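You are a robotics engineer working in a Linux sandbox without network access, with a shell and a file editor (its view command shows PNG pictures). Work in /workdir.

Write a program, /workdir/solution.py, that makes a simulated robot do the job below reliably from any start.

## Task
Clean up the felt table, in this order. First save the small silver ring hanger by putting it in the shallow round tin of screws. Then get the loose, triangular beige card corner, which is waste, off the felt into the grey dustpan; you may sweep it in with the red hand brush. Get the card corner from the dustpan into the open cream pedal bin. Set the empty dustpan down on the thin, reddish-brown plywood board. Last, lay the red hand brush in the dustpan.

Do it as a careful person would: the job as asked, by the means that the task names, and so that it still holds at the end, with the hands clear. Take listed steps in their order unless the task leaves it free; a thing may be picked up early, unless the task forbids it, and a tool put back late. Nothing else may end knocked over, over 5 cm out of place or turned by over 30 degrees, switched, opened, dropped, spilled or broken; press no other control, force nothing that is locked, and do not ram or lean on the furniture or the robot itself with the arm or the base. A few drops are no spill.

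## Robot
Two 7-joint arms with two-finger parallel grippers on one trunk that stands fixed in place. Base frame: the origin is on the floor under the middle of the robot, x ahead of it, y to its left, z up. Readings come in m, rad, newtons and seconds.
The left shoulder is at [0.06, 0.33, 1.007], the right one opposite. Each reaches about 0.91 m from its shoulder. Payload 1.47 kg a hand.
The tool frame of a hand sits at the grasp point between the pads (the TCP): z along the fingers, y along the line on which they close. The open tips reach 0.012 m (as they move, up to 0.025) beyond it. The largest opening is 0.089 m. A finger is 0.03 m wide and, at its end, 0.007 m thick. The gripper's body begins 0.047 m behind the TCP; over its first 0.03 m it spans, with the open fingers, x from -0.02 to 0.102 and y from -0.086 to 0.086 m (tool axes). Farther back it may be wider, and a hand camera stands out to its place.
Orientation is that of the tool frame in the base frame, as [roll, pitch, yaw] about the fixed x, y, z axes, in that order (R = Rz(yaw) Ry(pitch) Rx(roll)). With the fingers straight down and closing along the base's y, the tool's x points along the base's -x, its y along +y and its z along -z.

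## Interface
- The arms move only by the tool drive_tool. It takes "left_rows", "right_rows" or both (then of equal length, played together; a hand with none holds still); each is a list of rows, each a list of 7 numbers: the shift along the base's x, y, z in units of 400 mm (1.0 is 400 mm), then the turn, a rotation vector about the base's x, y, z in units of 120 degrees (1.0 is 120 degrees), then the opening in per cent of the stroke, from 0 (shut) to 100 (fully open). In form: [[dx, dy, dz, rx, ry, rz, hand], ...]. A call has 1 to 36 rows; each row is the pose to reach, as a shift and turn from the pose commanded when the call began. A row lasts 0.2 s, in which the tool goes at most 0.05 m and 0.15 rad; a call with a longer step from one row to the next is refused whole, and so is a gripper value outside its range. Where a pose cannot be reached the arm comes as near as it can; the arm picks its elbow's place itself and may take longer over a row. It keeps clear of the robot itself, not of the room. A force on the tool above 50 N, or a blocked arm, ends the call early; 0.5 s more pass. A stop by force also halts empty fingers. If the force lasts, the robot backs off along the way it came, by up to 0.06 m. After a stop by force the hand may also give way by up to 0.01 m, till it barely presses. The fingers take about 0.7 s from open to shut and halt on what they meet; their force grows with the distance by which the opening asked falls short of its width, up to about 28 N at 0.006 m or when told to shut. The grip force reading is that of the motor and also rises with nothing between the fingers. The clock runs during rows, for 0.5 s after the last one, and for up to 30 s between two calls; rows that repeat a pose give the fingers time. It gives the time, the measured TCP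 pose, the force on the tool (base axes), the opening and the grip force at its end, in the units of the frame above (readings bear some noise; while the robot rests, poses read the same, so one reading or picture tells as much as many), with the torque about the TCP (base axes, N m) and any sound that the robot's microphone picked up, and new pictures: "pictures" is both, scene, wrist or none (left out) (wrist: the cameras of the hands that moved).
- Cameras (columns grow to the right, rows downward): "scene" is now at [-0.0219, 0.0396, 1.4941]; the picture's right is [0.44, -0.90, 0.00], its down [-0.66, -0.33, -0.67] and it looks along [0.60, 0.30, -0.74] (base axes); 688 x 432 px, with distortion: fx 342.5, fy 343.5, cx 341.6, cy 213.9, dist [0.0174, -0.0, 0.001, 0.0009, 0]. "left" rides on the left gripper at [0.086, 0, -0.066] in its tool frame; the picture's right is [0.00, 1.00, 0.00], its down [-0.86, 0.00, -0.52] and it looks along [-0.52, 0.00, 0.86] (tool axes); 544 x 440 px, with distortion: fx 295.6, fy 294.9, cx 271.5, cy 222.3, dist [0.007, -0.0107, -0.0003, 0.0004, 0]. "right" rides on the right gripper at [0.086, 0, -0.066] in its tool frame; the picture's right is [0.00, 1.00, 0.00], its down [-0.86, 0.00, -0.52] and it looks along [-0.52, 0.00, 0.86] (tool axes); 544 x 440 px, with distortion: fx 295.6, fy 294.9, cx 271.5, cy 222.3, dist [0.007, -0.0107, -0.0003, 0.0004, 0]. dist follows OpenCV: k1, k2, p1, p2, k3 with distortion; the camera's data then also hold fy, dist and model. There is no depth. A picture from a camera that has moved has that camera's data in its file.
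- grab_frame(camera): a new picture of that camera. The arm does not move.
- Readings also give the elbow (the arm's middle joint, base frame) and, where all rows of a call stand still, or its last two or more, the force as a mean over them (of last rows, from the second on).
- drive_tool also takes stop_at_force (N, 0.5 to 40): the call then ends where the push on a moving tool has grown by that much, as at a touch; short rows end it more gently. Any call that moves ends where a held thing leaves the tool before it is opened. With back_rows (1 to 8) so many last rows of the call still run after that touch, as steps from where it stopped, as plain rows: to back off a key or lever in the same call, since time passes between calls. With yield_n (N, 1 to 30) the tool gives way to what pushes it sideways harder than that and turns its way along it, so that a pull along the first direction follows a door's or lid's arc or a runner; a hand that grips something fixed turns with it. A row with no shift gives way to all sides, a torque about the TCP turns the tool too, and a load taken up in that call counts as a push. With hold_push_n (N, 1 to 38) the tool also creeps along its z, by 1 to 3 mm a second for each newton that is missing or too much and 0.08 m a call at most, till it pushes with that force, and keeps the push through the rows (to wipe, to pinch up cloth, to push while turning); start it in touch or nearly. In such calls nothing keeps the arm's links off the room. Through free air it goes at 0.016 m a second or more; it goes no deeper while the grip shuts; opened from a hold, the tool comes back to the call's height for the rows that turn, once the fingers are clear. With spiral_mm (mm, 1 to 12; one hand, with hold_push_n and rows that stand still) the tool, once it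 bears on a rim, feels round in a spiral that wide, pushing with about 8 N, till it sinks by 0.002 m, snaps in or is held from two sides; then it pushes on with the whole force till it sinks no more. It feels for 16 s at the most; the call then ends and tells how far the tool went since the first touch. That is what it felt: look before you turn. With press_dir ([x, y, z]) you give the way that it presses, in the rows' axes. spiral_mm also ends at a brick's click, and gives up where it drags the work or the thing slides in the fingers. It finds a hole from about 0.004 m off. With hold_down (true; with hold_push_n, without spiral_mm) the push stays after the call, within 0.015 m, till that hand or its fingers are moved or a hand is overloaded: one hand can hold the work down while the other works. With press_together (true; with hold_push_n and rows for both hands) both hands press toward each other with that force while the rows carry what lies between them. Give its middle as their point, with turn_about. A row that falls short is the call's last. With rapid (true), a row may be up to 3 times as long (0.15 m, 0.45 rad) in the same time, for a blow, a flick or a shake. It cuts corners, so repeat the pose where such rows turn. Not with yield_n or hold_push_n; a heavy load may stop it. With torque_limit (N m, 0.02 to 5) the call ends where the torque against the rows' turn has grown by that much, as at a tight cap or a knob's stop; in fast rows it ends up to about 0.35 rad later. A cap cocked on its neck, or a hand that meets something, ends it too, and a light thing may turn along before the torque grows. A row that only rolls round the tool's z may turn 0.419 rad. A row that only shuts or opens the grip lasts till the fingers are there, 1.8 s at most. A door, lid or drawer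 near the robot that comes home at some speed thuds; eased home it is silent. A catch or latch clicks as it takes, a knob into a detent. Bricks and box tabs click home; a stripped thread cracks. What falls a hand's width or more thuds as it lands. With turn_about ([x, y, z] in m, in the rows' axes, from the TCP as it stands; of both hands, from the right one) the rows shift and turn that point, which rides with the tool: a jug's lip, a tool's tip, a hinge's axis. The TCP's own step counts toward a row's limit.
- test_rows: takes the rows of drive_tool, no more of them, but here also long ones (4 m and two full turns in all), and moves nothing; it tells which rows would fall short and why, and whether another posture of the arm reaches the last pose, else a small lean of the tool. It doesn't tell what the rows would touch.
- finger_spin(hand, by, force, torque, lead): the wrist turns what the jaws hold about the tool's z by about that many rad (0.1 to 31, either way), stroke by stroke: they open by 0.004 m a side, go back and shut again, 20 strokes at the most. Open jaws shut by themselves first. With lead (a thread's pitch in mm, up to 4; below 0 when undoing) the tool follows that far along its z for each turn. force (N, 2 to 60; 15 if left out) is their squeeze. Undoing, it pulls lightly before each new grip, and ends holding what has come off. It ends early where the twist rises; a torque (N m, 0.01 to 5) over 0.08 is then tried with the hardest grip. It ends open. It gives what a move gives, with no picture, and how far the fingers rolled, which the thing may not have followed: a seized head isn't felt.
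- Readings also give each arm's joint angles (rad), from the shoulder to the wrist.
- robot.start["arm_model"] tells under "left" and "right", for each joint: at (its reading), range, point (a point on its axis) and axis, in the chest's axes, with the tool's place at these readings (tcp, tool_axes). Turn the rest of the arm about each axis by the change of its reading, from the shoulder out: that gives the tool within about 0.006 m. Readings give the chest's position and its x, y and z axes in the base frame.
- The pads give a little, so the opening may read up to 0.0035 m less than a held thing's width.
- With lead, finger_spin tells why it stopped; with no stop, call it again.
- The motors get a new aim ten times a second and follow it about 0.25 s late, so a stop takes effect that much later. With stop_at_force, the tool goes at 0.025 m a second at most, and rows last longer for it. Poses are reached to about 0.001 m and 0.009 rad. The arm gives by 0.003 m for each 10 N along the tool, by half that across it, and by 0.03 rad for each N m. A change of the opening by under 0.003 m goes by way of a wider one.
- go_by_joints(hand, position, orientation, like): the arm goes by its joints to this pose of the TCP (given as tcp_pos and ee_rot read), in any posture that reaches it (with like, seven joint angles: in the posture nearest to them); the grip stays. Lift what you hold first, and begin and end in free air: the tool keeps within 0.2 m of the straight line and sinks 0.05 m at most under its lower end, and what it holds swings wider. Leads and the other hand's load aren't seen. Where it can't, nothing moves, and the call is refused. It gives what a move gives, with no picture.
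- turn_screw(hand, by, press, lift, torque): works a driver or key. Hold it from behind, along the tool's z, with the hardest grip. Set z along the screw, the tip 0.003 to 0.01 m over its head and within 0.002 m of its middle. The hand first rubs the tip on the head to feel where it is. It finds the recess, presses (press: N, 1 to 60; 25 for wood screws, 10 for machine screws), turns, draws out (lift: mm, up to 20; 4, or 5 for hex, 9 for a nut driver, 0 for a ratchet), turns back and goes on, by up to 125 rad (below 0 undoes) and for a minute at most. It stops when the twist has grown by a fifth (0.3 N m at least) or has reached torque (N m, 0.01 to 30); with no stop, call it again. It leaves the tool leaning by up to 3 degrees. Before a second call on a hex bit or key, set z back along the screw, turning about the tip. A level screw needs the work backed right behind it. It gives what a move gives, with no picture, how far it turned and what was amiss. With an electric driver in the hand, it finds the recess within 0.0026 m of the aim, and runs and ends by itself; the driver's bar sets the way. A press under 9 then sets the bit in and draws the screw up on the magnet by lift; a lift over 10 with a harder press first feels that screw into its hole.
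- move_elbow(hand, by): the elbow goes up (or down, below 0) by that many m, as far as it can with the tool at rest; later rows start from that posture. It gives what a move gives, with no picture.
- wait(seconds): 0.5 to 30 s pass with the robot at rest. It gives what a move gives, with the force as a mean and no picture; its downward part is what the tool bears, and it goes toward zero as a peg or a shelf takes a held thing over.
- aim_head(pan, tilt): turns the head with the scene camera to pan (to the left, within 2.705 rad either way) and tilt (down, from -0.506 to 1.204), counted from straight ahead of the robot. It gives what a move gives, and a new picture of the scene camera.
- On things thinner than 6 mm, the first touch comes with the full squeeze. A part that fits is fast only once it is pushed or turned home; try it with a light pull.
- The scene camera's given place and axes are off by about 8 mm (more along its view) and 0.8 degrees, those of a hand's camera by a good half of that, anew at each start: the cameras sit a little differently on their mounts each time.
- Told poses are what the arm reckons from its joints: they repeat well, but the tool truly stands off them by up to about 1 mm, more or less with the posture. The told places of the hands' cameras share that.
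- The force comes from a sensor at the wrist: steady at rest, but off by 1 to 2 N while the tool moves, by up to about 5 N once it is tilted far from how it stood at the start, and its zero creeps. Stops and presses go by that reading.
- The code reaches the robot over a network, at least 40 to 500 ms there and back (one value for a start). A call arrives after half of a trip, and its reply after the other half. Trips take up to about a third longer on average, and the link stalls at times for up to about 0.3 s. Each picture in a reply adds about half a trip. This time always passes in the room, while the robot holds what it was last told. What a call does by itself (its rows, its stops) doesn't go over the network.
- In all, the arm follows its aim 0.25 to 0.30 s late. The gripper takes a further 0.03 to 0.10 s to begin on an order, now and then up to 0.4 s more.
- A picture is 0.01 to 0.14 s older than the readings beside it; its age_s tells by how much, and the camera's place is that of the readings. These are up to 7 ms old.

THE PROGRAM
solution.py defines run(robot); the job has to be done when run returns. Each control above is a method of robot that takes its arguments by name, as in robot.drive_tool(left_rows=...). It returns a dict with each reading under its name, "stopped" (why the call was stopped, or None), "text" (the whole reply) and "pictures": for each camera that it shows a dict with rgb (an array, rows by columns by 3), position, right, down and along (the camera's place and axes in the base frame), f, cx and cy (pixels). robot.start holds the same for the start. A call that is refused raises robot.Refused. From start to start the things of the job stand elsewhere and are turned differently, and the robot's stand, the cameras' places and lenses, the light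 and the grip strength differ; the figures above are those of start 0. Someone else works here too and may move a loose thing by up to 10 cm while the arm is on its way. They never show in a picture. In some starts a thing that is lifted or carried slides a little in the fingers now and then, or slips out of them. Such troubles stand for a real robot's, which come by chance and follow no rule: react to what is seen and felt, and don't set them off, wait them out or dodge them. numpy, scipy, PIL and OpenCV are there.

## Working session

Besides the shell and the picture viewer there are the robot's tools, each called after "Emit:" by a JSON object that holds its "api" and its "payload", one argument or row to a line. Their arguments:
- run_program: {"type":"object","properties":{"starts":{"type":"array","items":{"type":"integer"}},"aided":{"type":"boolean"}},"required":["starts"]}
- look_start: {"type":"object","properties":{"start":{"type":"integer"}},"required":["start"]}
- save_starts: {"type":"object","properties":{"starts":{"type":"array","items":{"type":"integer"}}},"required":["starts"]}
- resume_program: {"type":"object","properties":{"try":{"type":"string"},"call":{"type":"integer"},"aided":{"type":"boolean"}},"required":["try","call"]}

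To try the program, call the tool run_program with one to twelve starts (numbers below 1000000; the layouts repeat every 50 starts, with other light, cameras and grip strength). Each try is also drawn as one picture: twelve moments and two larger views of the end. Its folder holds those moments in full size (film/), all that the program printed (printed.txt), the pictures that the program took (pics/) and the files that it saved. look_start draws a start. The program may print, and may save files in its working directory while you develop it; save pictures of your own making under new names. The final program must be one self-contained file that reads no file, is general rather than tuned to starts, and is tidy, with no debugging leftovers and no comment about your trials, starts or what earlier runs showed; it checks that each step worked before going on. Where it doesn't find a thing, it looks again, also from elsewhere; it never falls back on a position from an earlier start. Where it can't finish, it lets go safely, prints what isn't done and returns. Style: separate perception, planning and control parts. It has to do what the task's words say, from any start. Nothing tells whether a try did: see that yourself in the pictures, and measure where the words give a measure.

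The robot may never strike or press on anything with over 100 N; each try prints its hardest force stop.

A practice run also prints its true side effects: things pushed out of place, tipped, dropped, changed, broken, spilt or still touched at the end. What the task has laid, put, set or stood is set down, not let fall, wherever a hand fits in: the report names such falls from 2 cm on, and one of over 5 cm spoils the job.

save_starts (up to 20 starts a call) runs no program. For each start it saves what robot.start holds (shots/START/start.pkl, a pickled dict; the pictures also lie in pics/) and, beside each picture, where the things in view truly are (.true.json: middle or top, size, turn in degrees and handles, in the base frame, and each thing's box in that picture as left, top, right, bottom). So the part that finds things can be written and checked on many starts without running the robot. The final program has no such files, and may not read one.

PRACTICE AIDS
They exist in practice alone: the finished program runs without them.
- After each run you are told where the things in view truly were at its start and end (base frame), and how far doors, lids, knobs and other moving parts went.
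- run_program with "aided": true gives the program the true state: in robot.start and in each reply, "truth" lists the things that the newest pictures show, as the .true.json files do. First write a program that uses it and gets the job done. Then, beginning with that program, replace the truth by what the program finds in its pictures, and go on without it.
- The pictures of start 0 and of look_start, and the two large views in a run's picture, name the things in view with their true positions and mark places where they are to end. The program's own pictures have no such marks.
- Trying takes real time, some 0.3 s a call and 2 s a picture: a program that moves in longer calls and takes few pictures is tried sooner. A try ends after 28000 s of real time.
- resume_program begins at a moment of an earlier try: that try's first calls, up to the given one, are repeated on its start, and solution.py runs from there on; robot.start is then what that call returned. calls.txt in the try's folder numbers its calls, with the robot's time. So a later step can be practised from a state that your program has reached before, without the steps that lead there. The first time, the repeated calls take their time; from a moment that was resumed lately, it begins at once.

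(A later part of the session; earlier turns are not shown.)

```bash
cd /workdir; cat dev/src/35_fit.py
```

```text
# ======================================================================================
# Perception: finding things by their outlines and colours
# ======================================================================================

# fill: the share of the outline that has the right colours; clear: the share of its surroundings
# that shows what should lie beneath; seen: the share of the thing that the best picture shows.
Sighting = namedtuple("Sighting", "thing score fill clear seen")

TABLE_GRID = ((0.1, -1.2), (1.2, 1.2))


def covers(thing, low, high, point):
    local = thing.pose.local(point)[:2]
    return bool((local > low).all() and (local < high).all())


def level_at(point, things):
    """The height of what a thing at this point rests on."""
    if "dustpan" in things and covers(things["dustpan"], *PAN_BODY, point):
        return things["dustpan"].pose.p[2] + PAN_FLOOR
    if "board" in things and covers(things["board"], -BOARD_HALF, BOARD_HALF, point):
        return TABLE + BOARD_TOP
    return TABLE


def resting(shape, x, y, yaw, others):
    """A thing at a place on the table, at the height of what lies there."""
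    if shape.name in ("board", "bin"):
        return Thing(shape, Pose.flat(x, y, yaw))
    return Thing(shape, Pose.flat(x, y, yaw, level_at(Pose.flat(x, y, yaw).place(shape.middle), others)))


class Backdrop:
    """What one picture would show without a certain thing, and where that thing would be hidden."""

    def __init__(self, view, shape, level, others):
        above = level + shape.highs[:, 2].max() / 3
        self.view, self.open = view, view.free & ~view.shadow(others.values(), above)
        self.match = view.likeness("felt")
        for points, colour in ((pose.place(part.points), part.colour) for other, pose in others.values() for part in other.parts):
            if points[:, 2].max() <= above + 0.004:
                area = np.zeros(view.size, np.uint8)
                paint(area, view.outline(view.pose.local(points)), 1)
                self.match = np.maximum(self.match, area * view.likeness(colour.split()[0]))
        if shape is HANGER:
            self.match = self.match * (1 - view.likeness("mirror"))

    def evidence(self, colour):
        """How much each pixel speaks for a colour rather than for the backdrop, from -1 to 1."""
        if colour.endswith(" or shade"):
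            return np.maximum(self.evidence(colour.split()[0]), 0)
        like = self.view.likeness(colour)
        return (like - np.maximum(self.match, 1 - like)) * self.open


class Window:
    """The part of a picture round a thing, scaled to suit the thing's size."""

    def __init__(self, backdrop, thing):
        self.backdrop, self.view, self.camera, self.shape = backdrop, backdrop.view, backdrop.view.pose, thing.shape
        radius, middle = self.shape.radius, thing.pose.place(self.shape.middle)
        self.rim = np.clip(0.3 * radius, 0.008, 0.02)
        low, high = self.shape.lows.min(0) - 0.03, self.shape.highs.max(0) + 0.03
        bounds = drum((0.24, 0), (0.24, high[2])) if self.shape is BIN else box(*np.ravel((low, high), "F"))
        span = self.view.outline(self.camera.local(thing.pose.place(bounds)))
        limits = np.array(self.view.size[::-1]) - 1
        self.low, high = np.clip([span.min(0), span.max(0)] if span is not None else np.zeros((2, 2)), 0, limits)
        self.depth = max(self.camera.local(middle)[2], 0.1)
        self.scale = min(self.depth / self.view.focal[0] / max(radius / 70, 0.0006), 3.0)
        self.size = tuple(((high - self.low) * self.scale).astype(int) + 1)
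        self.colours = sorted({part.colour for part in self.shape.parts})
        self.evidence = [self.cut(backdrop.evidence(colour)) for colour in self.colours]

    def cut(self, image):
        image = np.asarray(image, np.float32)
        to_image = np.column_stack([np.eye(2) / self.scale, self.low])
        return cv2.warpAffine(blur(image, 0.4 / self.scale) if self.scale < 0.7 else image, to_image, self.size,
                              flags=cv2.INTER_LINEAR | cv2.WARP_INVERSE_MAP)

    def labels(self, pose):
        """For each pixel, which of the thing's colours it would show: 1, 2, ..., or 0 for none."""
        seen_from = self.camera.inverse() @ pose
        labels = np.zeros(self.size[::-1], np.uint8)
        for k in np.argsort(-norm(seen_from.place(self.shape.lows + self.shape.highs) + seen_from.p)):
            points, colour = self.shape.parts[k]
            outline = self.view.outline(seen_from.place(points))
            if outline is not None:
                paint(labels, (outline - self.low) * self.scale, 1 + self.colours.index(colour))
        return labels

    def score(self, pose):
        """The evidence for a pose, in pixels of the picture."""
        labels = self.labels(pose)
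        return sum(evidence[labels == k + 1].sum() for k, evidence in enumerate(self.evidence)) / self.scale ** 2

    def tally(self, pose):
        """The pixels in sight within the outline and how many fit, and the same for a rim round it."""
        labels, in_sight = self.labels(pose), self.cut(self.backdrop.open) > 0.5
        fitting = 0.0
        for k, colour in enumerate(self.colours):
            fits = self.cut(self.view.likeness(colour)) if colour == "dark" else (self.evidence[k] + 1) / 2
            fitting += fits[(labels == k + 1) & in_sight].sum()
        rim = self.rim * self.view.focal[0] / self.depth * self.scale
        away = cv2.distanceTransform((labels == 0).astype(np.uint8), cv2.DIST_L2, 3)
        around = (away > 0.3 * rim) & (away < 1.3 * rim) & in_sight
        clear = self.cut(self.backdrop.match)[around].sum()
        return np.array([np.count_nonzero(labels * in_sight), fitting, around.sum(), clear]) / self.scale ** 2


class EdgeWindow:
    """A close picture of a large thing, judged by its edges; the thing may seem a little larger or smaller."""

    OFFSETS = np.linspace(-0.012, 0.012, 25)
    SIZES = np.array([0.97, 0.985, 1.0, 1.015])
    BREADTH = 20

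    def __init__(self, backdrop, thing):
        self.backdrop, self.view, self.camera = backdrop, backdrop.view, backdrop.view.pose
        edges, middle = thing.shape.edges, thing.shape.edges.mean((0, 1))
        self.edges = middle + (edges - middle) * self.SIZES[:, None, None, None]
        self.lengthwise = abs(edges[:, 1] - edges[:, 0]).argmax(1) == 0
        self.field = np.dstack([*self.view.edges, np.ones(self.view.size)]).astype(np.float32)
        self.field *= grow(backdrop.open, -2)[..., None]

    def responses(self, pose):
        """For each size and edge, the pixels in sight and how many lie on a like edge at each sideways offset."""
        ends = (self.camera.inverse() @ pose).place(self.edges.reshape(-1, 2, 3))
        first, last = self.view.pixels(ends[:, 0]), self.view.pixels(ends[:, 1])
        length = norm(last - first) * (ends[..., 2].min(1) > 0.06)
        nx, ny = unit((last - first)[:, ::-1] * (1, -1) + 1e-6).T
        sideways = np.stack([nx, ny], 1) * self.view.focal[0] / np.maximum(ends[..., 2].mean(1), 0.06)[:, None]
        spots = np.linspace(first, last, 14)[1:-1, :, None] + sideways[:, None] * self.OFFSETS[:, None]
        spots = spots.reshape(12, -1, 2).astype(np.float32)
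        found = cv2.remap(self.field, spots, None, cv2.INTER_LINEAR).mean(0).reshape(len(ends), -1, 3)
        alike = found[..., 0] * (ny * ny - nx * nx)[:, None] + found[..., 1] * (2 * nx * ny)[:, None]
        return ((length * found[:, len(self.OFFSETS) // 2, 2]).reshape(len(self.SIZES), -1),
                (length[:, None] * np.maximum(alike, 0)).reshape(len(self.SIZES), -1, len(self.OFFSETS)))

    def scores(self, alike):
        return self.BREADTH * (alike * (1 - abs(self.OFFSETS) / 0.012)).max(-1).sum(-1)

    def score(self, pose):
        return self.scores(self.responses(pose)[1]).max()

    def tally(self, pose):
        """As for a window; of the edges along and across the thing, those that fit worse count."""
        in_sight, alike = self.responses(pose)
        size = self.scores(alike).argmax()
        in_sight, met = in_sight[size], alike[size][:, abs(self.OFFSETS) < 0.0025].max(1)
        fill = min((met[kind].sum() + 10) / (in_sight[kind].sum() + 15) for kind in (self.lengthwise, ~self.lengthwise))
        return self.BREADTH * in_sight.sum() * np.array([1, fill, 1, 1])


def by_edges(shape, view):
    return view.close and shape is BIN or view.camera != "scene" and shape is PAN


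def share_in_sight(backdrop, thing):
    shape = thing.shape
    points = shape.edges.mean(1) if by_edges(shape, backdrop.view) else 0.8 * shape.skin + 0.2 * shape.middle
    return float(backdrop.view.sample(backdrop.open, thing.pose.place(points)[None]).mean())


def fit(thing, backdrops, others, anchor=None):
    """Move and turn a thing till its outline fits the pictures best; None if they do not show it.

    Where the pictures leave it open, the thing keeps to the anchor, its last known pose.
    """
    shape, level = thing.shape, thing.pose.p[2]
    if max(share_in_sight(backdrop, thing) for backdrop in backdrops) < 0.1:
        return None
    windows = [(EdgeWindow if by_edges(shape, backdrop.view) else Window)(backdrop, thing) for backdrop in backdrops]
    arm = 0.6 * norm(shape.corners[:, :2]).max()
    area = sum(window.tally(thing.pose)[0] for window in windows)

    def score(state):
        pose = Pose.flat(state[0], state[1], state[2] / arm, level)
        off = [*(pose.p - anchor.p)[:2], arm * wrap(pose.yaw - anchor.yaw)] if anchor else 0
        return sum(window.score(pose) for window in windows) - area * np.minimum(np.abs(off), 0.03).sum()

    state, axes = np.array([*thing.pose.p[:2], thing.pose.yaw * arm]), rot_z(thing.pose.yaw).T
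    if shape is TIN or shape is BIN and all(window.view.close for window in windows):
        axes = axes[:2]
    elif shape is BIN and thing.pose is not anchor:
        state = climb(score, state, 0.012, axes[:2])
        state = max((state + (0, 0, yaw * arm) for yaw in wrap(turns(60))), key=score)
    state = climb(score, state, min(0.012, 0.25 * shape.radius), axes)
    found = resting(shape, state[0], state[1], state[2] / arm, others)
    inside, fitting, around, clear = sum(window.tally(found.pose) for window in windows)
    seen = max(share_in_sight(window.backdrop, found) for window in windows)
    return Sighting(found, score(state), fitting / max(inside, 20), clear / max(around, 20), seen)


def climb(score, state, step, axes):
    """A local maximum, found by trial steps that shrink."""
    best = score(state)
    for _ in range(60):
        before = state
        for axis in axes:
            for trial in (state + step * axis, state - step * axis):
                value = score(trial)
                if value > best:
                    best, state = value, trial
                    break
        if state is before:
            step /= 2
            if step < 0.0003:
                break
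        elif score(2 * state - before) > best:
            state = 2 * state - before
            best = score(state)
    return state


def plan_scores(shape, backdrops, grid, yaws):
    """For each turn and place of a low thing, how well the pictures, laid flat, match its plan."""
    half = int(norm(shape.corners[:, :2]).max() / grid.cell) + 10
    layers = {}
    for part, low, high in zip(shape.parts, shape.lows[:, 2], shape.highs[:, 2]):
        if part.colour != "dark":
            layers.setdefault((part.colour, round((0.8 * low + 0.2 * high) / 0.02) * 0.02), []).append(part)
    maps = {(colour, z): flat_map(backdrops, [b.evidence(colour) for b in backdrops], grid.points(TABLE + z))
            for colour, z in layers}
    clutter = flat_map(backdrops, [(1 - b.match) * b.open for b in backdrops], grid.points(TABLE))
    clutter_weight = 0.7 if shape.radius > 0.1 else 2.0
    scores = np.zeros((len(yaws), *grid.shape), np.float32)
    for score, yaw in zip(scores, yaws):
        whole = np.zeros((2 * half + 1,) * 2, bool)
        for key, parts in layers.items():
            plan = np.zeros(whole.shape, np.uint8)
            for part in parts:
                paint(plan, (part.points @ rot_z(yaw).T)[:, 1::-1] / grid.cell + half, 1)
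            score += correlate(maps[key], plan)
            whole |= plan > 0
        rim = grow(whole, 8 if shape.radius < 0.1 else 5) & ~grow(whole, 3)
        score -= correlate(clutter, rim * clutter_weight * whole.sum() / rim.sum())
    return scores


def bin_scores(backdrops, grid):
    """For each place of the bin, how much of its wall the pictures show there."""
    score = np.zeros(grid.shape)
    for backdrop in backdrops:
        cream = backdrop.evidence("cream")
        for outward, height in product(ring(1, 0, 12), (0.06, 0.14, 0.22, 0.3)):
            points = grid.points(TABLE + height) + 0.12 * outward
            ray = backdrop.view.pose.p - points
            score += backdrop.view.sample(cream, points) * np.maximum(ray @ outward, 0) / norm(ray) ** 3
    return score[None]


def rough_places(shape, backdrops, others, bounds, count):
    """The places within reach where the pictures best match a thing's colours."""
    backdrops = [backdrop for backdrop in backdrops if not (backdrop.view.close and len(shape.edges))]
    if not backdrops:
        return
    grid = Grid(*bounds, np.clip(shape.radius / 14, 0.002, 0.012))
    yaws = turns(1 if shape is TIN else 12 if shape.radius < 0.03 else 24)
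    scores = bin_scores(backdrops, grid) if shape is BIN else plan_scores(shape, backdrops, grid, yaws)
    reach = np.minimum(*(norm(grid.points(TABLE) - shoulder) for shoulder in SHOULDER.values()))
    best = scores.max(0) * (reach < (1.1 if shape.name in ("brush", "board") else 0.93))
    for _ in range(count):
        row, col = np.unravel_index(best.argmax(), best.shape)
        if best[row, col] <= 0:
            return
        yield resting(shape, *grid.point(row, col, TABLE)[:2], yaws[scores[:, row, col].argmax()], others)
        cv2.circle(best, (int(col), int(row)), int(np.clip(shape.radius, 0.03, 0.08) / grid.cell), 0, -1)


def correlate(image, kernel):
    return cv2.filter2D(image, -1, kernel.astype(np.float32), borderType=cv2.BORDER_CONSTANT)


def flat_map(backdrops, images, points):
    """The mean of some pictures' values at a raster of points; the nearer pictures count more."""
    total, weight = 0.0, 0.05
    for backdrop, image in zip(backdrops, images):
        near = 1 / np.maximum(norm(points - backdrop.view.pose.p), 0.3) ** 2
        total = total + near * backdrop.view.sample(image, points)
        weight = weight + near * backdrop.view.sample(backdrop.open, points)
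    return (total / weight).astype(np.float32)


def hanger_in_tin(view, tin):
    """How well the hanger's outline matches the edges within the tin in a close picture, up to 1."""
    cell, half = 0.0007, 30
    points = Grid(tin.pose.p - TIN_RADIUS, tin.pose.p + TIN_RADIUS, cell).points(tin.pose.p[2] + 0.005)
    off_middle = norm((points - tin.pose.p)[..., :2])
    inside = (off_middle < TIN_RADIUS - 0.006) * (view.sample(grow(view.free, -2), points) > 0.99)
    edges = [field * inside for field in edge_field(view.sample(view.colour[0], points), 0.012)]
    best = 0.0
    for yaw, pitch in product(turns(36), (0, 0.4, 0.8)):
        plan = np.zeros((2 * half + 1,) * 2, np.uint8)
        for part in HANGER.parts:
            paint(plan, (part.points @ (rot_z(yaw) @ rot_y(pitch)).T)[:, 1::-1] / cell + half, 1)
        wanted = edge_field(plan, 0.2)
        score = sum(correlate(field, kernel) for field, kernel in zip(edges, wanted)) / np.hypot(*wanted).sum()
        best = max(best, score[off_middle < TIN_RADIUS - 0.012].max())
    return best


def card_in_bin(view, bin_):
    """The area of the largest beige patch on the bin's floor, in a picture taken from above."""
    cell = 0.002
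    points = Grid(bin_.pose.p - BIN_RADIUS, bin_.pose.p + BIN_RADIUS, cell).points(TABLE + 0.04)
    at_mouth = points + (view.pose.p - points) * (BIN_HEIGHT - 0.04) / (view.pose.p[2] - TABLE - 0.04)
    inside = np.maximum(*(norm((p - bin_.pose.p)[..., :2]) for p in (points, at_mouth))) < BIN_RADIUS - 0.012
    inside &= view.sample(view.free, points) > 0.99
    if not inside.any():
        return 0.0
    light, red, yellow = (blur(view.sample(channel, points), 1.5) for channel in view.colour)
    beige = inside & (red + yellow > np.median((red + yellow)[inside]) + 0.12) & (light > np.median(light[inside]) + 0.1)
    areas = cv2.connectedComponentsWithStats(grow(grow(beige, -2), 2).astype(np.uint8))[2][1:, cv2.CC_STAT_AREA]
    return areas.max(initial=0) * cell ** 2


def table_front(views, things):
    """The table's front edge: the level direction from it across the table, and its offset that way."""
    grid = Grid((-0.1, -1.0), (0.8, 1.0), 0.005)
    points, rise = grid.points(TABLE), 0.0
    for view in views:
        in_sight = grow(view.sample(view.free & ~view.shadow(things.values(), 0), points) > 0.99, -3)
        felt = blur(view.sample(view.felt, points), 1.0)
        rise = rise + np.stack([cv2.Sobel(felt, cv2.CV_32F, k, 1 - k) * in_sight for k in (0, 1)], -1)
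    edge = norm(rise) > 0.5
    points, rise = points[edge][:, :2], rise[edge]
    best = (-np.inf, None, None)
    for across in map(heading, np.radians(np.arange(-70, 70.1, 0.5))):
        votes, offsets = np.histogram(points @ across[:2], np.arange(-0.1, 0.55, 0.005), weights=rise @ across[:2])
        votes = np.convolve(votes, (1, 2, 1), "same")
        best = max(best, (votes.max(), across, offsets[votes.argmax()]), key=lambda entry: entry[0])
    return best[1:]


def find_frame(views, things, front):
    """The face of the big gold frame that leans at the table's end; None if its foot is not seen."""
    (across, edge), bin_ = front, things["bin"].pose.p
    points = Grid(*TABLE_GRID, 0.005).points(TABLE)
    gold = np.zeros(points.shape[:2], bool)
    for view in views:
        seen = view.sample(view.likeness("gold") * (view.free & ~view.shadow(things.values(), 0)), points) > 0.4
        bristles = grow(view.sample(view.likeness("red"), points) > 0.6, 12)
        gold |= grow(grow(seen, -1), 1) & ~bristles
    points = points[gold & (points @ across > edge + 0.03) & (points @ across < edge + 0.85)]
    gaps = []
    for side in (1, -1):
        beyond = np.sort((points - bin_) @ np.cross(UP, across) * side)
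        gaps += [(gap, side) for gap in beyond[beyond > 0.1][20:21] if gap < 0.55]
    if not gaps:
        return None
    gap, side = min(gaps)
    outward = side * np.cross(UP, across)
    normal = outward * np.cos(FRAME_LEAN) - UP * np.sin(FRAME_LEAN)
    return Wall(normal, (bin_ + (gap - 0.015) * outward) @ normal)
```

```bash
cd /workdir; cat dev/src/40_eyes.py; cat dev/src/55_goals.py
```

```text
# ======================================================================================
# Perception: keeping track of the table
# ======================================================================================

# The least fill, clear and seen with which a sighting counts.
LEAST = {"bin": (.80, .00, .35), "dustpan": (.80, .65, .45), "board": (.78, .58, .30), "card": (.70, .76, .60),
         "tin": (.73, .78, .70), "brush": (.62, .45, .45), "hanger": (.62, .88, .80)}
# How much less is needed of a thing that is seen about where it is known to be.
LENIENCY = np.array([.10, .22, .22])


def middle_of(thing):
    return thing.pose.place(thing.shape.middle)


def shows_well(view, thing):
    """Whether a camera is near enough to a thing, and looks down on it steeply enough."""
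    ray = view.pose.p - thing.pose.p
    return norm(ray) < 35 * thing.shape.radius and ray[2] > 0.55 * norm(ray)


class Eyes:
    """Takes pictures and keeps the places of the things up to date.

    A thing is doubted while its place is only a guess; the doubt tells how far off that may be.
    """

    CELLS = Grid(*TABLE_GRID, 0.02)
    NUDGE, ANYWHERE = 0.13, 3.0

    def __init__(self, arms):
        self.arms, self.cameras = arms, Cameras()
        self.things, self.doubted, self.missed = {}, {}, []
        self.front, self.walls, self.lid_seen = None, [], False
        self.seen, self.bare = np.zeros((2, *self.CELLS.shape), bool)

    def knows(self, name):
        return name in self.things and name not in self.doubted

    def expect(self, shape, pose):
        """Note where a thing should have come to rest."""
        x, y, _ = pose.place(shape.middle) - rot_z(pose.yaw) @ shape.middle
        self.things[shape.name] = resting(shape, x, y, pose.yaw, self.others(shape.name))
        self.doubted[shape.name] = self.NUDGE + 0.6 * max(0, pose.p[2] - TABLE)

    def whereabouts(self, name):
        """A point on the table, and the distance from it within which the whole of a thing lies."""
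        if name not in self.things:
            return np.array([0.6, 0.3, TABLE]), self.ANYWHERE
        thing = self.things[name]
        return np.append(middle_of(thing)[:2], TABLE), self.doubted.get(name, self.NUDGE) + thing.shape.radius

    def others(self, name):
        """The things that lie on the table, as far as is known, all but one."""
        held = self.arms.load and self.arms.load.shape.name
        return {key: thing for key, thing in self.things.items()
                if key not in (name, held) and self.doubted.get(key) != self.ANYWHERE}

    def obstacles(self):
        """The things to keep clear of; till the bin has been in full view, its lid may stand on any side."""
        if self.lid_seen or "bin" not in self.things:
            return self.things
        place = self.things["bin"].pose.p
        return {**self.things, **{yaw: Thing(BIN, Pose(place, rot_z(yaw))) for yaw in turns(8)}}

    def view(self, camera, picture):
        centres, radii = self.arms.balls()
        view = View(camera, picture, self.cameras, (centres, 1.1 * radii), self.others(None).values(),
                    self.arms.carried())
        self.cameras.add(view)
        return view

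    def start_views(self):
        return [self.view(camera, picture) for camera, picture in self.arms.robot.start["pictures"].items()]

    def from_hand(self, hand):
        return self.view(hand, self.arms.call("grab_frame", camera=hand)["pictures"][hand])

    def from_head(self, point):
        ray = point - HEAD
        tilt = np.clip(np.arctan2(-ray[2], norm(ray[:2])), -0.5, 1.2)
        reply = self.arms.call("aim_head", pan=float(bearing(ray)), tilt=float(tilt))
        return self.view("scene", reply["pictures"]["scene"])

    def backdrops(self, thing, views):
        return [Backdrop(view, thing.shape, thing.pose.p[2], self.others(thing.shape.name)) for view in views]

    def share_seen(self, name, views):
        thing = self.things[name]
        return max(share_in_sight(backdrop, thing) for backdrop in self.backdrops(thing, views))

    def counts(self, sighting):
        """Whether a sighting is good enough to be taken for the thing."""
        shape, known = sighting.thing.shape, self.things.get(sighting.thing.shape.name)
        in_place = (known and norm(middle_of(sighting.thing) - middle_of(known)) < 0.015 + 0.1 * shape.radius
                    and abs(wrap(sighting.thing.pose.yaw - known.pose.yaw)) * shape.radius < 0.07)
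        return (np.array(sighting[2:]) >= LEAST[shape.name] - LENIENCY * bool(in_place)).all()

    def is_mirage(self, sighting, views):
        """Whether a thing seen from afar lies where a close look has already found nothing."""
        thing = sighting.thing
        return not any(view.close for view in views) and any(
            name == thing.shape.name and norm(place - middle_of(thing)) < 0.02 for name, place in self.missed)

    def sightings(self, name, views):
        """The fits of a thing, on any of its sides, to the likeliest places where it may be."""
        known, others = self.things.get(name), self.others(name)
        middle, reach = self.whereabouts(name)
        bounds = np.maximum(middle[:2] - reach, TABLE_GRID[0]), np.minimum(middle[:2] + reach, TABLE_GRID[1])
        for shape in STANCES[name] if known else STANCES[name][:1]:
            backdrops = self.backdrops(Thing(shape, known.pose if known else Pose.flat(0, 0, 0)), views)
            anchor = known.pose if known and known.shape is shape else None
            starts = list(rough_places(shape, backdrops, others, bounds, 4 if reach > 0.5 else 2))
            for start in starts + [known] * bool(anchor):
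                sighting = fit(start, backdrops, others, anchor)
                if (sighting and self.counts(sighting) and not self.is_mirage(sighting, views)
                        and norm((middle_of(sighting.thing) - middle)[:2]) < reach - 0.8 * shape.radius):
                    as_known = anchor and (name in self.doubted or norm(anchor.turn_to(sighting.thing.pose)) < 0.6)
                    yield sighting._replace(score=sighting.score * (1.0 if as_known else 0.88))

    def find(self, name, views):
        """Look for a thing in some pictures; True if it is found."""
        best = max(self.sightings(name, views), key=lambda sighting: sighting.score, default=None)
        if best:
            self.things[name] = best.thing
            self.doubted.pop(name, None)
        return bool(best)

    def find_all(self, views):
        """Map the table anew, the larger things first."""
        self.things, self.front, self.walls = {}, None, []
        for name in ("bin", "dustpan", "board", "card", "tin", "brush", "hanger"):
            self.find(name, views)
        self.map_room(views)

    def review(self, views, but=None):
        """Catch up with any thing that the pictures show to have moved."""
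        for name, thing in self.others(but).items():
            good = [view for view in views if shows_well(view, thing)]
            if not good or self.share_seen(name, good) < max(0.6, LEAST[name][2]):
                continue
            sighting = self.knows(name) and fit(thing, self.backdrops(thing, good), self.others(name), thing.pose)
            if sighting and (np.array(sighting[2:]) >= LEAST[name]).all():
                self.things[name] = sighting.thing
            elif not (sighting and self.counts(sighting)) and not self.find(name, views):
                self.doubted.setdefault(name, self.NUDGE)
        self.map_room(views)

    def belies(self, backdrop, thing):
        """Whether a picture in which a thing was not found shows that it has left its place."""
        name, share = thing.shape.name, share_in_sight(backdrop, thing)
        if share < max(0.3, LEAST[name][2] - 0.1):
            return False
        part = share < 0.5 and fit(thing, [backdrop], self.others(name), thing.pose)
        return not (part and part.fill > 0.55 and norm(middle_of(part.thing) - middle_of(thing)) < 0.015)

    def check(self, hand, name):
        """Measure a thing again from close by; False if it should be in sight but is not found."""
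        thing, views = self.things[name], [self.from_hand(hand)]
        found = self.find(name, views)
        if not found and thing.shape.radius > 0.2:
            views.append(self.from_head(middle_of(thing)))
            found = self.find(name, views[1:])
        if not found and any(self.belies(backdrop, thing) for backdrop in self.backdrops(thing, views)):
            self.doubted.setdefault(name, self.NUDGE)
            self.missed += [(name, middle_of(thing))] * (name == "hanger")
        self.review(views, but=name)
        return self.knows(name)

    def sees_inside(self, vessel, view):
        """Whether a picture shows the hanger in the tin, or the card in the bin."""
        thing = self.things[vessel]
        if vessel == "tin":
            return norm(view.pose.p - thing.pose.p) < 0.4 and hanger_in_tin(view, thing) > 0.41
        return card_in_bin(view, thing) > 6e-4

    def map_room(self, views):
        """Note the table's edge, the frame at its end, and where the felt is bare."""
        things = self.others(None)
        self.front = self.front or table_front(views, things)
        frame = "bin" in things and find_frame(views, things, self.front)
        if frame and (not self.walls or -0.04 < frame.offset - self.walls[0].offset < 0):
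            self.walls = [frame]
        for view in views:
            shown = self.shows(view, 1.3, things)
            self.seen |= shown
            self.bare[shown] = view.sample(grow(view.felt, -2), self.CELLS.points(TABLE))[shown] > 0.9

    def shows(self, view, farthest, things):
        """The cells of the table that a picture shows between some things, from no farther than a distance."""
        points = self.CELLS.points(TABLE)
        in_sight = grow(view.free & ~view.shadow(things.values(), TABLE + 0.012), -3)
        return (view.sample(in_sight, points) > 0.99) & (norm(points - view.pose.p) < farthest)

    def table_cells(self, margin=0.0):
        """The cells of the table on which a thing may lie within reach, a margin off the bin and the frame."""
        points = self.CELLS.points(TABLE + 0.01)
        across, edge = self.front
        cells = np.minimum(*(norm(points - shoulder) for shoulder in SHOULDER.values())) < 1.0
        cells &= (points @ across > edge) & (norm(points - self.things["bin"].pose.p) > BIN_RADIUS + margin / 2)
        for wall in self.walls:
            cells &= points @ wall.normal < wall.offset - margin
        return cells

    def blind_spots(self):
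        """The larger patches of the table that no picture has shown yet."""
        return grow(grow(self.table_cells() & ~self.seen, -1), 1)


# ======================================================================================
# Planning: where things are to go
# ======================================================================================

def by_cost(goals):
    return sorted(goals, key=lambda goal: goal.cost)


def tilted_goals(shape, middles, tilts, tilt_cost):
    """Goals that bring the middle of a thing to given points, at any turn and some tilt."""
    goals = []
    for (middle, cost), tilt in product(middles, np.radians(tilts)):
        for toward, yaw in product(turns(8), turns(6)) if tilt else product([0], turns(12)):
            axes = rot_z(toward) @ rot_y(tilt) @ rot_z(yaw - toward)
            place = middle + 0.5 * shape.radius * np.sin(tilt) * UP - axes @ shape.middle
            goals.append(Goal(Pose(place, axes), cost + tilt_cost * tilt ** 2))
    return by_cost(goals)


def goals_in_tin(tin, shape):
    """Poses of the hanger just above the screws."""
    return tilted_goals(shape, [(tin.pose.place((0, 0, 0.0125 + shape.middle[2])), 0)], (0, 15, 30, 42), 4.0)


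def goals_in_bin(bin_, shape):
    """Poses of the card in the bin's mouth, on the side away from the lid."""
    spots = [(0, -0.025, -0.03, 0), (0, -0.03, 0.015, 0.5)]
    middles = [(bin_.pose.place((x, y, BIN_HEIGHT + z)), cost) for x, y, z, cost in spots]
    return tilted_goals(shape, middles, (0, 25, 50, 70), 0.5)


def card_goals_in_pan(pan, shape):
    spots = [(0.05, 0, 0), (0.075, 0, 0.3), (0.06, 0.04, 0.4), (0.06, -0.04, 0.4)]
    middles = [(pan.pose.place((x, y, PAN_FLOOR + shape.middle[2])), cost) for x, y, cost in spots]
    return tilted_goals(shape, middles, (0,), 0)


def goals_on_board(board, shape):
    """Poses of the dustpan with its whole body on the board, the nearer to the middle the better."""
    goals = []
    body = box(*PAN_BODY.T.ravel(), 0, 0)
    for yaw in turns(24):
        spread = (body @ rot_z(yaw).T)[:, :2]
        low, high = -BOARD_HALF - spread.min(0) + 0.008, BOARD_HALF - spread.max(0) - 0.008
        if (low > high + 0.002).any():
            continue
        inset = np.minimum(0.012, (high - low) / 2)
        ideal = np.clip(0, low + inset, high - inset)
        places = [np.clip(ideal + step, low, high) for step in [0, *ring(0.035, 0, 6)[:, :2]]]
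        for place in np.unique(np.round(places, 3), axis=0):
            pose = Pose.flat(*place, yaw, BOARD_TOP)
            overhang = max(0, (abs(pose.place(shape.corners)[:, :2]) - BOARD_HALF).max())
            edge = np.minimum(place - low, high - place).min()
            goals.append(Goal(board.pose @ pose, 12 * norm(place) + 8 * overhang + 40 * max(0, 0.012 - edge)))
    return by_cost(goals)


@lru_cache(maxsize=None)
def brush_places(shape):
    """Poses in the pan's frame with the brush's head on the floor, clear of the walls and the handle."""
    points = np.vstack([np.linspace(part.points[:, None], part.points[None], 31).reshape(-1, 3)
                        for part in shape.parts])
    points = np.unique(np.round(points / 0.004) * 0.004, axis=0)
    goals = []
    for yaw in turns(24):
        turned, head = (p @ rot_z(yaw).T + PAN_FLOOR * UP for p in (points, shape.parts[2].points))
        fitting = []
        for x, y in product(np.arange(0.02, 0.111, 0.015), np.arange(-0.06, 0.061, 0.015)):
            place = (x, y, 0) - rot_z(yaw) @ (shape.middle * [1, 1, 0])
            low, high = (head + place).min(0), (head + place).max(0)
            room = min(low[0] + 0.034, 0.16 - high[0], low[1] + 0.1185, 0.1185 - high[1])
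            if room > 0.009:
                cost = 12 * np.hypot(x - 0.04, y) + 50 * max(0, 0.02 - room) + 10 * max(0, high[0] - 0.128)
                fitting.append(Goal(Pose.flat(*place[:2], yaw, PAN_FLOOR), cost))
        clear = (goal for goal in by_cost(fitting) if box_distance(
            (turned + goal.pose.p * [1, 1, 0])[:, None], PAN.lows[2:], PAN.highs[2:]).min() > 0.003)
        goals += islice(clear, 2)
    return by_cost(goals)


def brush_goals_in_pan(pan, shape):
    return [Goal(pan.pose @ goal.pose, goal.cost) for goal in brush_places(shape)]


def goals_on_felt(shape, grid, bare, near):
    """Places for a thing with bare felt all round it, the nearer to a point the better."""
    goals, half = [], int(shape.radius / grid.cell) + 5
    for yaw in turns(12):
        plan = np.zeros((2 * half + 1,) * 2, np.uint8)
        paint(plan, ((shape.corners - shape.middle) @ rot_z(yaw).T)[:, 1::-1] / grid.cell + half, 1)
        plan = grow(plan, 2)
        fits = correlate(bare.astype(np.float32), plan) > plan.sum() - 0.5
        for middle in grid.points(TABLE)[::3, ::3][fits[::3, ::3]]:
            pose = Pose(middle - rot_z(yaw) @ (shape.middle * [1, 1, 0]), rot_z(yaw))
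            goals.append(Goal(pose, 2 * norm((middle - near)[:2])))
    return by_cost(goals)


def gap_to(pan_pose, point):
    """How far the dustpan is from a point on the felt and from the fingers' way down to it."""
    return PAN.distance(pan_pose.local(point + np.outer((0, 0.05), UP))).min()


def goals_clear_of(pan_pose, point, grid, bare):
    """Places on bare felt, near where the dustpan stands, that leave more room round a point."""
    goals, least = [], max(0.045, gap_to(pan_pose, point) + 0.02)
    for far, toward, spin in product((0.04, 0.06, 0.09, 0.13), turns(12), (0, 0.3, -0.3, 0.6, -0.6)):
        pose = Pose.flat(*(pan_pose.p + far * heading(toward))[:2], pan_pose.yaw + spin)
        gap = gap_to(pose, point)
        if gap > least and bare[grid.index(pose.place(PAN.skin))].all():
            goals.append(Goal(pose, far + 0.3 * abs(spin) + 20 * max(0, 0.12 - gap)))
    return by_cost(goals)
```

```bash
cd /workdir; cat dev/src/50_plan.py
```

```text
# ======================================================================================
# Planning: free space and paths
# ======================================================================================

LINK_MARGIN = 0.008
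TRAVEL_MARGIN = 0.03
CLUTTER_HEIGHT = 0.045
GRAZE = 0.0025
AMPLE = 0.08


def pair_gaps(a, a_radii, b, b_radii):
    """The gaps between every ball of one set and every ball of another."""
    square = ((a * a).sum(-1)[..., :, None] + (b * b).sum(-1)[..., None, :]
              - 2 * a @ np.swapaxes(b, -1, -2))
    return np.sqrt(np.maximum(square, 0)) - a_radii[:, None] - b_radii


def polyline(corners, step=0.03, turn_step=0.12):
    """Evenly spaced poses along a chain of poses, both ends included."""
    return corners[:1] + [pose for a, b in zip(corners, corners[1:])
                          for pose in line_of_poses(a, b, step, turn_step)]


class Room:
    """What one arm, with its opening and its load, has to keep clear of."""

    def __init__(self, hand, things, walls, front, other_arm, opening, load=None):
        self.hand, self.things, self.walls, self.front, self.load = hand, things, walls, front, load
        self.other_arm = other_arm
        self.hand_balls = self.tool_balls = self.swung_balls = hand_balls(opening)
        if load:
            skin = np.column_stack([load.pose.place(load.shape.skin), np.zeros(len(load.shape.skin))])
            self.tool_balls = self.swung_balls = np.vstack([self.hand_balls, skin])
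        if load and load.sag:
            skin[:, :3] = skin[:, :3] @ rot_y(load.sag * np.sign(load.pose.R[1, 1])).T
            self.swung_balls = np.vstack([self.tool_balls, skin])

    def distance(self, points, floor=TABLE):
        flat = points.reshape(-1, 3)
        off_mast = flat - HEAD
        off_mast[:, 2] = np.maximum(off_mast[:, 2], 0)
        least = np.minimum.reduce([flat[:, 2] - floor, norm(off_mast) - 0.05, norm(flat - HEAD) - 0.14]
                                  + [wall.offset - flat @ wall.normal for wall in self.walls])
        for shape, pose in self.things:
            local = pose.local(flat)
            near = box_distance(local, shape.lows.min(0), shape.highs.max(0)) < 0.07 + AMPLE
            least[near] = np.minimum(least[near], shape.distance(local[near]))
        return least.reshape(points.shape[:-1])

    def tool_gaps(self, poses):
        """The free space round each ball of the hand and its load, at each of some tool poses."""
        centres = np.array([pose.place(self.tool_balls[:, :3]) for pose in poses])
        return self.distance(centres) - self.tool_balls[:, 3]

    def tool_fits(self, poses, taking, graze=GRAZE):
        """Whether the tool is free all along a line; a thing to be taken may touch what it lies by."""
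        gaps = self.tool_gaps(poses)
        if taking:
            load = slice(len(self.hand_balls), None)
            gaps[:, load] -= np.clip(gaps[0, load].min(), -0.012, 0)
        return gaps.min() > -graze

    def hand_gap(self, pose):
        """The free space between the hand and the things round it."""
        return (self.distance(pose.place(self.hand_balls[:, :3]), 0) - self.hand_balls[:, 3]).min()

    def arm_clearance(self, joints, floor=TABLE):
        """The free space round the arm's links, and between the tool and the robot."""
        centres, radii, link = arm_balls(self.hand, joints, self.tool_balls)
        gaps = pair_gaps(centres, radii, *self.other_arm).min(-1) - 0.05
        links = (link > 0) & (link < 6)
        gaps[..., links] = np.minimum(gaps[..., links], self.distance(centres[..., links, :], floor)
                                      - radii[links] - LINK_MARGIN)
        for near, far in ((link <= 1, link >= 4), ((link == 2) | (link == 3), link == 6)):
            own = pair_gaps(centres[..., far, :], radii[far], centres[..., near, :], radii[near])
            gaps[..., far] = np.minimum(gaps[..., far], own.min(-1) + 0.005)
        return np.minimum(gaps[..., link > 0].min(-1), AMPLE)

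    def travel_clearance(self, joints):
        """The free space on a move by the joints, above any clutter.

        The elbow may not hang under both the arm and the tool. A load has to stay over the table,
        and the dustpan has to stay about level.
        """
        floor = TABLE + CLUTTER_HEIGHT
        tcp, axes = tool_pose(self.hand, joints)
        centres = tcp[..., None, :] + self.swung_balls[:, :3] @ np.swapaxes(axes, -1, -2)
        clearance = np.minimum(self.arm_clearance(joints, floor),
                               (self.distance(centres, floor) - self.swung_balls[:, 3]).min(-1))
        clearance = np.minimum(clearance, elbow_height(self.hand, joints) - 0.015)
        if self.load:
            across, edge = self.front
            clearance = np.minimum(clearance, (tcp @ across - edge + 0.06) / 4)
        if self.load and self.load.shape is PAN:
            clearance = np.minimum(clearance, 0.5 * ((axes @ self.load.pose.R)[..., 2, 2] - 0.75))
        return clearance

    def along(self, joints, poses):
        """The arm's clearance along a line of poses from each of some postures, and where each ends.

        The clearance is below zero for a posture in which the line cannot be followed.
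        """
        track, miss = follow(self.hand, joints, poses)
        followed = (miss < 0.002) & (joint_room(track).min(1) > 0.1)
        return np.where(followed, self.arm_clearance(track).min(1), -1.0), track[:, -1]


class Router:
    """Finds a path in joint space from the end of an arm's trail of postures to a goal."""

    def __init__(self, room, trail, goal, margin, barred, rng):
        self.room, self.trail, self.margin, self.rng = room, trail, margin, rng
        self.barred = [posture for hand, posture in barred if hand == room.hand]
        self.ends = np.array([trail[-1], goal])
        self.end_clearance = room.travel_clearance(self.ends)

    def slack(self, joints):
        """Clearance beyond what is needed; less is needed close to a cramped end of the path."""
        from_ends = abs(joints[:, None] - self.ends).max(-1)
        need = (self.end_clearance - 0.004 + 0.03 * from_ends).min(1)
        slack = self.room.travel_clearance(joints) - np.minimum(need, self.margin)
        for posture in self.barred:
            slack[abs(joints - posture).max(1) < np.minimum(0.4, from_ends.min(1))] = -1
        return slack

    def free(self, a, b):
        way = np.linspace(a, b, int(abs(b - a).sum() / 0.08) + 3)
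        return self.slack(way[2::6]).min() > 0 and self.slack(way).min() > 0

    def samples(self, centres, spread):
        """Free postures scattered round some others, those that make the least detour first."""
        hand, count = self.room.hand, len(centres)
        scale = spread * self.rng.random((count, 1)) * [1.0, 0.8, 1.0, 0.8, 0.7, 0.7, 0.4]
        joints = centres + self.rng.normal(size=(count, 7)) * scale
        tcp, axes = tool_pose(hand, joints)
        joints = joints[(joint_room(joints) > 0.3) & (joints[:, 3] > 0.65) & (tcp[:, 0] > 0.05) & (axes[:, 2, 2] < 0)]
        joints = joints[self.slack(joints) > 0.005]
        tcp, end_tcps = tool_pose(hand, joints).p, tool_pose(hand, self.ends).p
        return joints[np.argsort((norm(joints[:, None] - self.ends) + 4 * norm(tcp[:, None] - end_tcps)).sum(1))]

    def gates(self, centres):
        """Postures with the upper arm upright: there the shoulder can swing round, to tilt the other way."""
        upright = centres * [0, 0, 0, 1, 1, 1, 1]
        upright[:, 2] = self.rng.uniform(-2, 2, len(centres))
        for gate in self.samples(upright, np.array([0, 0, 0, 1.2, 1.2, 1.2, 0]))[:5]:
            swung = gate + np.outer(np.arange(-2.4, 2.5, 0.6), [1, 0, -1, 0, 0, 0, 0])
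            yield from swung[joint_room(swung) > 0.3]

    def waypoints(self, trees):
        """Postures that may link two trees: some from between them, and those that the arm has been through."""
        for count, spread in enumerate((0.7, 1.2, 0.7, 1.2, 1.8, 0.7, 1.2, 1.8)):
            first, second = (self.rng.choice([node for node, _ in tree], 600) for tree in trees)
            # The shoulder's tilt need not keep step with the other joints.
            share = np.clip(self.rng.uniform(-0.3, 1.3, (600, 2)), 0, 1)[:, [0, count % 2, 0, 0, 0, 0, 0]]
            between = first + share * (second - first)
            nodes = self.samples(between, spread)
            yield from nodes[::len(nodes) // 60 + 1]
            if count == 2:
                yield from self.trail[::-1]
            if count >= 2 and self.ends[:, 1].prod() < 0:
                yield from self.gates(between)

    def path(self):
        """The postures to pass, the goal last; None if no path is found."""
        start, goal = self.ends
        if self.free(start, goal):
            return [goal]
        trees = [[(start, None)], [(goal, None)]]
        for node in self.waypoints(trees):
            links = [self.attach(tree, node) for tree in trees]
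            if all(links):
                return self.shortened(self.branch(links[0])[::-1] + self.branch(links[1])[1:])
        return None

    def attach(self, tree, node):
        nearest = sorted(tree[1:], key=lambda entry: norm(entry[0] - node))[:2]
        for parent in [tree[0]] + nearest + tree[3:][-1:]:
            if self.free(parent[0], node):
                tree.append((node, parent))
                return tree[-1]
        return None

    @staticmethod
    def branch(entry):
        nodes = []
        while entry:
            node, entry = entry
            nodes.append(node)
        return nodes

    def shortened(self, nodes):
        kept, at = [], 0
        while at < len(nodes) - 1:
            at = next((k for k in range(len(nodes) - 1, at + 1, -1) if self.free(nodes[at], nodes[k])), at + 1)
            kept.append(nodes[at])
        return kept


# ======================================================================================
# Planning: taking and setting down
# ======================================================================================

# The tool's pose in the thing's frame, and how the thing then sits in the hand.
Grasp = namedtuple("Grasp", "pose load width opening cost")
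# A line into a tool pose, with the postures in which it can be entered and what each costs.
Access = namedtuple("Access", "line entries costs")
Goal = namedtuple("Goal", "pose cost")
# One end of a transfer: the line and the posture chosen for it.
Visit = namedtuple("Visit", "line entry")
Transfer = namedtuple("Transfer", "hand shape grasp pick goal cost")

FINGER_ROOM = 0.026
TURNING_ROLL = np.pi / 4
LIFT = 0.115
HOVER = 0.04
# Places for an idle hand: the angle toward its own side, the distance from the shoulder, and the height.
DRAWN_IN = list(product((1.0, 0.5, 0.0), (0.2, 0.28), (1.25, 1.38)))
SWUNG_ACROSS = [(-0.8, 0.5, 1.1)]


def load_of(shape, tool, point, roll, sag):
    """How a thing sits in the shut fingers: jaws that are rolled far turn it onto its next side."""
    if abs(roll) > TURNING_ROLL:
        snap = rot_x(np.sign(roll) * np.pi / 2 - roll)
        tool = shape.upright.inverse() @ Pose(point - snap @ point, snap) @ tool
        shape = min(STANCES[shape.name], key=lambda stance: (stance.upright @ tool).R[2, 2])
        tool = shape.upright @ tool
    return Load(shape, tool.inverse(), sag)


@lru_cache(maxsize=None)
def grasps_of(shape):
    """The ways to take a thing, the surest first."""
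    found = []
    lean_cost = 0.6 if shape.radius > 0.06 else 4 if shape.radius > 0.03 else 30
    for point, width, cost, rolls, sag in shape.grips:
        for lean, roll, flip in product(np.radians(shape.leans), np.radians(rolls), (0, np.pi)):
            turning = abs(roll) > TURNING_ROLL
            opening = np.clip(width + min(width, FINGER_ROOM) + 0.02 * abs(roll) * (not turning), 0.03, FULL_OPENING)
            balls, tips = hand_balls(opening), box(-.015, .015, -opening / 2, opening / 2, 0, tip_reach(width))
            axes = rot_x(roll) @ rot_z(flip) @ FINGERS_DOWN @ rot_y(lean)
            lowest = shape.floor - (tips @ axes[2]).min()
            for short in (0.0, 0.007, 0.014) if turning else (0.006,):
                tcp = point - np.clip((point[2] - lowest) / axes[2, 2], short, 0.02) * axes[:, 2]
                if shape is HANGER:
                    tcp = tcp + 0.008 * np.sign(np.round(axes[2, 0], 3)) * axes[:, 0]
                pose = Pose(np.append(tcp[:2], max(tcp[2], lowest)), axes)
                if (shape.distance(pose.place(balls[:, :3])) - balls[:, 3]).min() > -0.002:
                    risk = 1.9 + 6000 * short ** 2 if turning else 0.4 + 1.5 * abs(roll) if roll else 0
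                    found.append(Grasp(pose, load_of(shape, pose, point, roll, sag), width, opening,
                                       cost + lean_cost * lean ** 2 + risk + sag * (not turning)))
    return sorted(found, key=lambda grasp: grasp.cost)


def hover_line(line, loaded):
    """The poses from the outer end of a line to just short of its inner end.

    A load goes straight down; an empty hand moves square to the line on which its jaws shut.
    """
    jaws = line[-1].R[:, 1]
    if loaded or abs(jaws[2]) < 0.1:
        return line[:-1] + [line[-1].raised(HOVER)]
    hover = line[-1].shifted((HOVER + 0.01) * unit(UP - jaws[2] * jaws))
    return [line[0], hover.raised(0.03), hover]


def spread_out(joints, count):
    """The first postures of a list that differ clearly from each other."""
    kept = []
    for posture in joints:
        if len(kept) < count and all(abs(posture - other).max() > 0.25 for other in kept):
            kept.append(posture)
    return np.array(kept)


def cramp_cost(clearance):
    return 1.5 * np.clip(1 - clearance / 0.045, 0, 1) ** 2


def travel_cost(start, end):
    return 0.08 * (abs(end - start) * [1, 1, 1, 1, 1, 1, 0.4]).sum(-1)


def other_hand(hand):
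    return HANDS[hand == "left"]


class Planner:
    """Chooses hands, grasps and postures for a given state of the table and the arms.

    It shuns the tool poses at which something has gone wrong, and the postures that an arm would not take.
    """

    def __init__(self, things, walls, front, joints, shunned=(), barred=()):
        self.things, self.walls, self.front, self.joints = things, walls, front, joints
        self.shunned, self.barred = shunned, barred

    def posture_cost(self, hand, joints):
        """Dislikes joints near their stops, an elbow that is low or behind the shoulder, and past failures."""
        elbow = link_frames(hand, joints)[2][0] - SHOULDER[hand]
        cost = (2.0 * np.maximum(0.5 - joint_room(joints), 0) + 1.0 * np.maximum(0.15 - elbow[..., 2], 0)
                + 2.0 * np.maximum(-elbow[..., 0], 0))
        for side, posture in self.barred:
            if side == hand:
                same_flip = (joints[..., 1] * posture[1] > 0) & (self.joints[hand][1] * posture[1] < 0)
                cost = cost + 2.0 * (abs(joints - posture).max(-1) < 0.4) + 0.5 * same_flip
        return cost

    def room(self, hand, opening, load=None, other_yields=False):
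        """The room for one arm; the other arm counts as it stands, unless it will make way."""
        other = other_hand(hand)
        centres, radii, link = arm_balls(other, self.joints[other], np.vstack([PALM_BALLS, (0, 0, -.03, .09)]))
        other_arm = (centres[link == 0], radii[link == 0] + 0.03) if other_yields else (centres, radii)
        things = [thing for name, thing in self.things.items() if not (load and name == load.shape.name)]
        return Room(hand, things, self.walls, self.front, other_arm, opening, load)

    def ways_out(self, room, pose):
        """Lines on which the tool may leave a pose, with what each costs."""
        top = pose.raised(LIFT + 0.11 * room.load.sag)
        inward = unit((SHOULDER[room.hand] - pose.p) * [1, 1, 0])
        off_bin = unit((pose.p - self.things["bin"].pose.p) * [1, 1, 0])
        round_bin = np.cross(UP, inward) * np.sign(np.cross(UP, inward) @ off_bin)
        yield [pose, top], 0.0
        for side in (0.06 * inward, 0.07 * round_bin, 0.05 * inward + 0.12 * round_bin):
            yield [pose, pose.raised(0.045), top.shifted(side)], 0.1 + norm(side)

    def access(self, room, pose, taking=False):
        """The best line to a tool pose; None if the pose is out of reach."""
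        hand = room.hand
        if norm(pose.p - SHOULDER[hand]) > 0.906:
            return None
        joints = postures(hand, pose)
        if not len(joints) or not room.tool_fits([pose], taking):
            return None
        joints = joints[::len(joints) // 90 + 1]
        clear = room.arm_clearance(joints)
        rank = np.argsort(self.posture_cost(hand, joints) + cramp_cost(clear))
        joints = spread_out(joints[rank[clear[rank] > 0]], 10)
        failures = sum(side == hand and norm(bad.p - pose.p) < 0.02 and norm(bad.turn_to(pose)) < 0.2
                       for side, bad in self.shunned)
        best, risk = None, 0.6 * failures + 60 * max(0, 0.006 - room.hand_gap(pose))
        for corners, cost in self.ways_out(room, pose) if len(joints) else ():
            if not room.tool_fits(polyline(corners, 0.015), taking):
                continue
            clear, entries = room.along(joints, polyline(corners, 0.04))
            at_entry = room.travel_clearance(entries)
            ok = (clear > 0) & (joint_room(entries) > 0.22) & (at_entry > 0.003)
            costs = cost + risk + self.posture_cost(hand, entries) + cramp_cost(clear) + cramp_cost(at_entry)
            if ok.any() and (best is None or costs[ok].min() < best.costs.min()):
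                best = Access(corners[::-1], entries[ok], costs[ok])
            if ok.any() and np.minimum(clear, at_entry)[ok].max() > 0.03:
                break
        return best

    def best_goal(self, room, goals, starts, start_costs, limit=np.inf):
        """The cheapest goal for the room's load: cost, goal, the start posture's index, visit."""
        best, reached = None, 0
        for goal in goals:
            if goal.cost + start_costs.min() + 0.2 > limit or reached >= 20:
                break
            way = self.access(room, goal.pose @ room.load.pose.inverse())
            if way:
                reached += 1
                total = start_costs[:, None] + way.costs + goal.cost + travel_cost(starts[:, None], way.entries)
                i, j = np.unravel_index(total.argmin(), total.shape)
                if total[i, j] < limit:
                    limit, best = total[i, j], (total[i, j], goal, i, Visit(way.line, way.entries[j]))
        return best

    def transfer(self, thing, goals_for, limit=np.inf):
        """The best way for one hand to take a thing to one of the goals for its shape; None if there is none."""
        best, goals_for = None, lru_cache(maxsize=None)(goals_for)
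        for grasp, hand in product(grasps_of(thing.shape), HANDS):
            if grasp.cost + 0.4 > limit:
                break
            goals = goals_for(grasp.load.shape)
            if not goals or grasp.cost + goals[0].cost + 0.4 > limit:
                continue
            room = self.room(hand, grasp.opening, grasp.load, True)
            way = self.access(room, thing.pose @ grasp.pose, taking=True)
            if way:
                costs = grasp.cost + way.costs + 0.5 * travel_cost(self.joints[hand], way.entries)
                found = self.best_goal(room, goals, way.entries, costs, limit)
                if found:
                    limit, goal, i, _ = found
                    best = Transfer(hand, thing.shape, grasp, Visit(way.line, way.entries[i]), goal, limit)
        return best

    def relay(self, thing, goals_for, spots_for, limit):
        """A transfer to one of some spots from which a second one reaches the goals."""
        tried, spots_for = [], lru_cache(maxsize=None)(spots_for)

        def untried(shape):
            return [spot for spot in spots_for(shape) if all(
                norm(spot.pose.p - pose.p) > 0.07 or abs(wrap(spot.pose.yaw - pose.yaw)) > 0.7 for pose in tried)]

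        for _ in range(8):
            first = self.transfer(thing, untried, limit - 1.5)
            if not first:
                return None
            moved = Thing(first.grasp.load.shape, first.goal.pose)
            later = Planner({**self.things, thing.shape.name: moved}, self.walls, self.front, self.joints)
            if later.transfer(moved, goals_for, min(limit - first.cost, 5.5)):
                return first
            tried.append(moved.pose)
        return None

    def vantage(self, point, distance, hands, load=None):
        """A hand, the first if it will do, and a posture in which its camera looks down on a point."""
        best = (np.inf, None)
        for rank, hand in enumerate(hands):
            room = self.room(hand, FULL_OPENING, load, True)
            joints, costs = [np.zeros((0, 7))], [np.zeros(0)]
            for farther, tilt, toward in product((1.0, 1.35), (0.1, 0.4, 0.75), turns(8)):
                axes = rot_z(toward) @ rot_y(tilt)
                sight = point + np.linspace(0.12, farther * distance, 12)[:, None] * axes[:, 2]
                for spin in turns(6) if room.distance(sight).min() > 0.02 else ():
                    camera = Pose(sight[-1], axes @ rot_z(spin) @ rot_x(np.pi - 0.12))
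                    joints.append(postures(hand, camera @ HAND_CAMERA.inverse(), 10))
                    costs.append(np.full(len(joints[-1]), 0.6 * rank + 1.5 * tilt ** 2 + 2 * (farther - 1)))
            joints = np.concatenate(joints)
            costs = np.concatenate(costs) + self.posture_cost(hand, joints) + travel_cost(self.joints[hand], joints)
            for batch in np.array_split(np.argsort(costs), 20) if len(costs) > 20 else ():
                if costs[batch[0]] > best[0]:
                    break
                clear = room.travel_clearance(joints[batch])
                total = np.where(clear > 0.015, costs[batch] + 2 * cramp_cost(clear), np.inf)
                if total.min() < best[0]:
                    best = (total.min(), (hand, joints[batch[total.argmin()]]))
        return best[1]

    def rest(self, hand, places):
        """A posture with the fingers down at one of some places round an arm's shoulder."""
        room, side = self.room(hand, FULL_OPENING), 1 if hand == "left" else -1
        best = (np.inf, None)
        for angle, radius, height in places:
            place = SHOULDER[hand] * [1, 1, 0] + radius * heading(side * angle) + height * UP
            for yaw in side * angle + turns(4):
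                joints = postures(hand, Pose(place, rot_z(yaw) @ FINGERS_DOWN), 16)
                if len(joints):
                    costs = (self.posture_cost(hand, joints) + travel_cost(self.joints[hand], joints) - 0.6 * angle
                             + 3 * cramp_cost(room.travel_clearance(joints) - 0.02))
                    best = min(best, (costs.min(), joints[costs.argmin()]), key=lambda entry: entry[0])
        return best[1]
```

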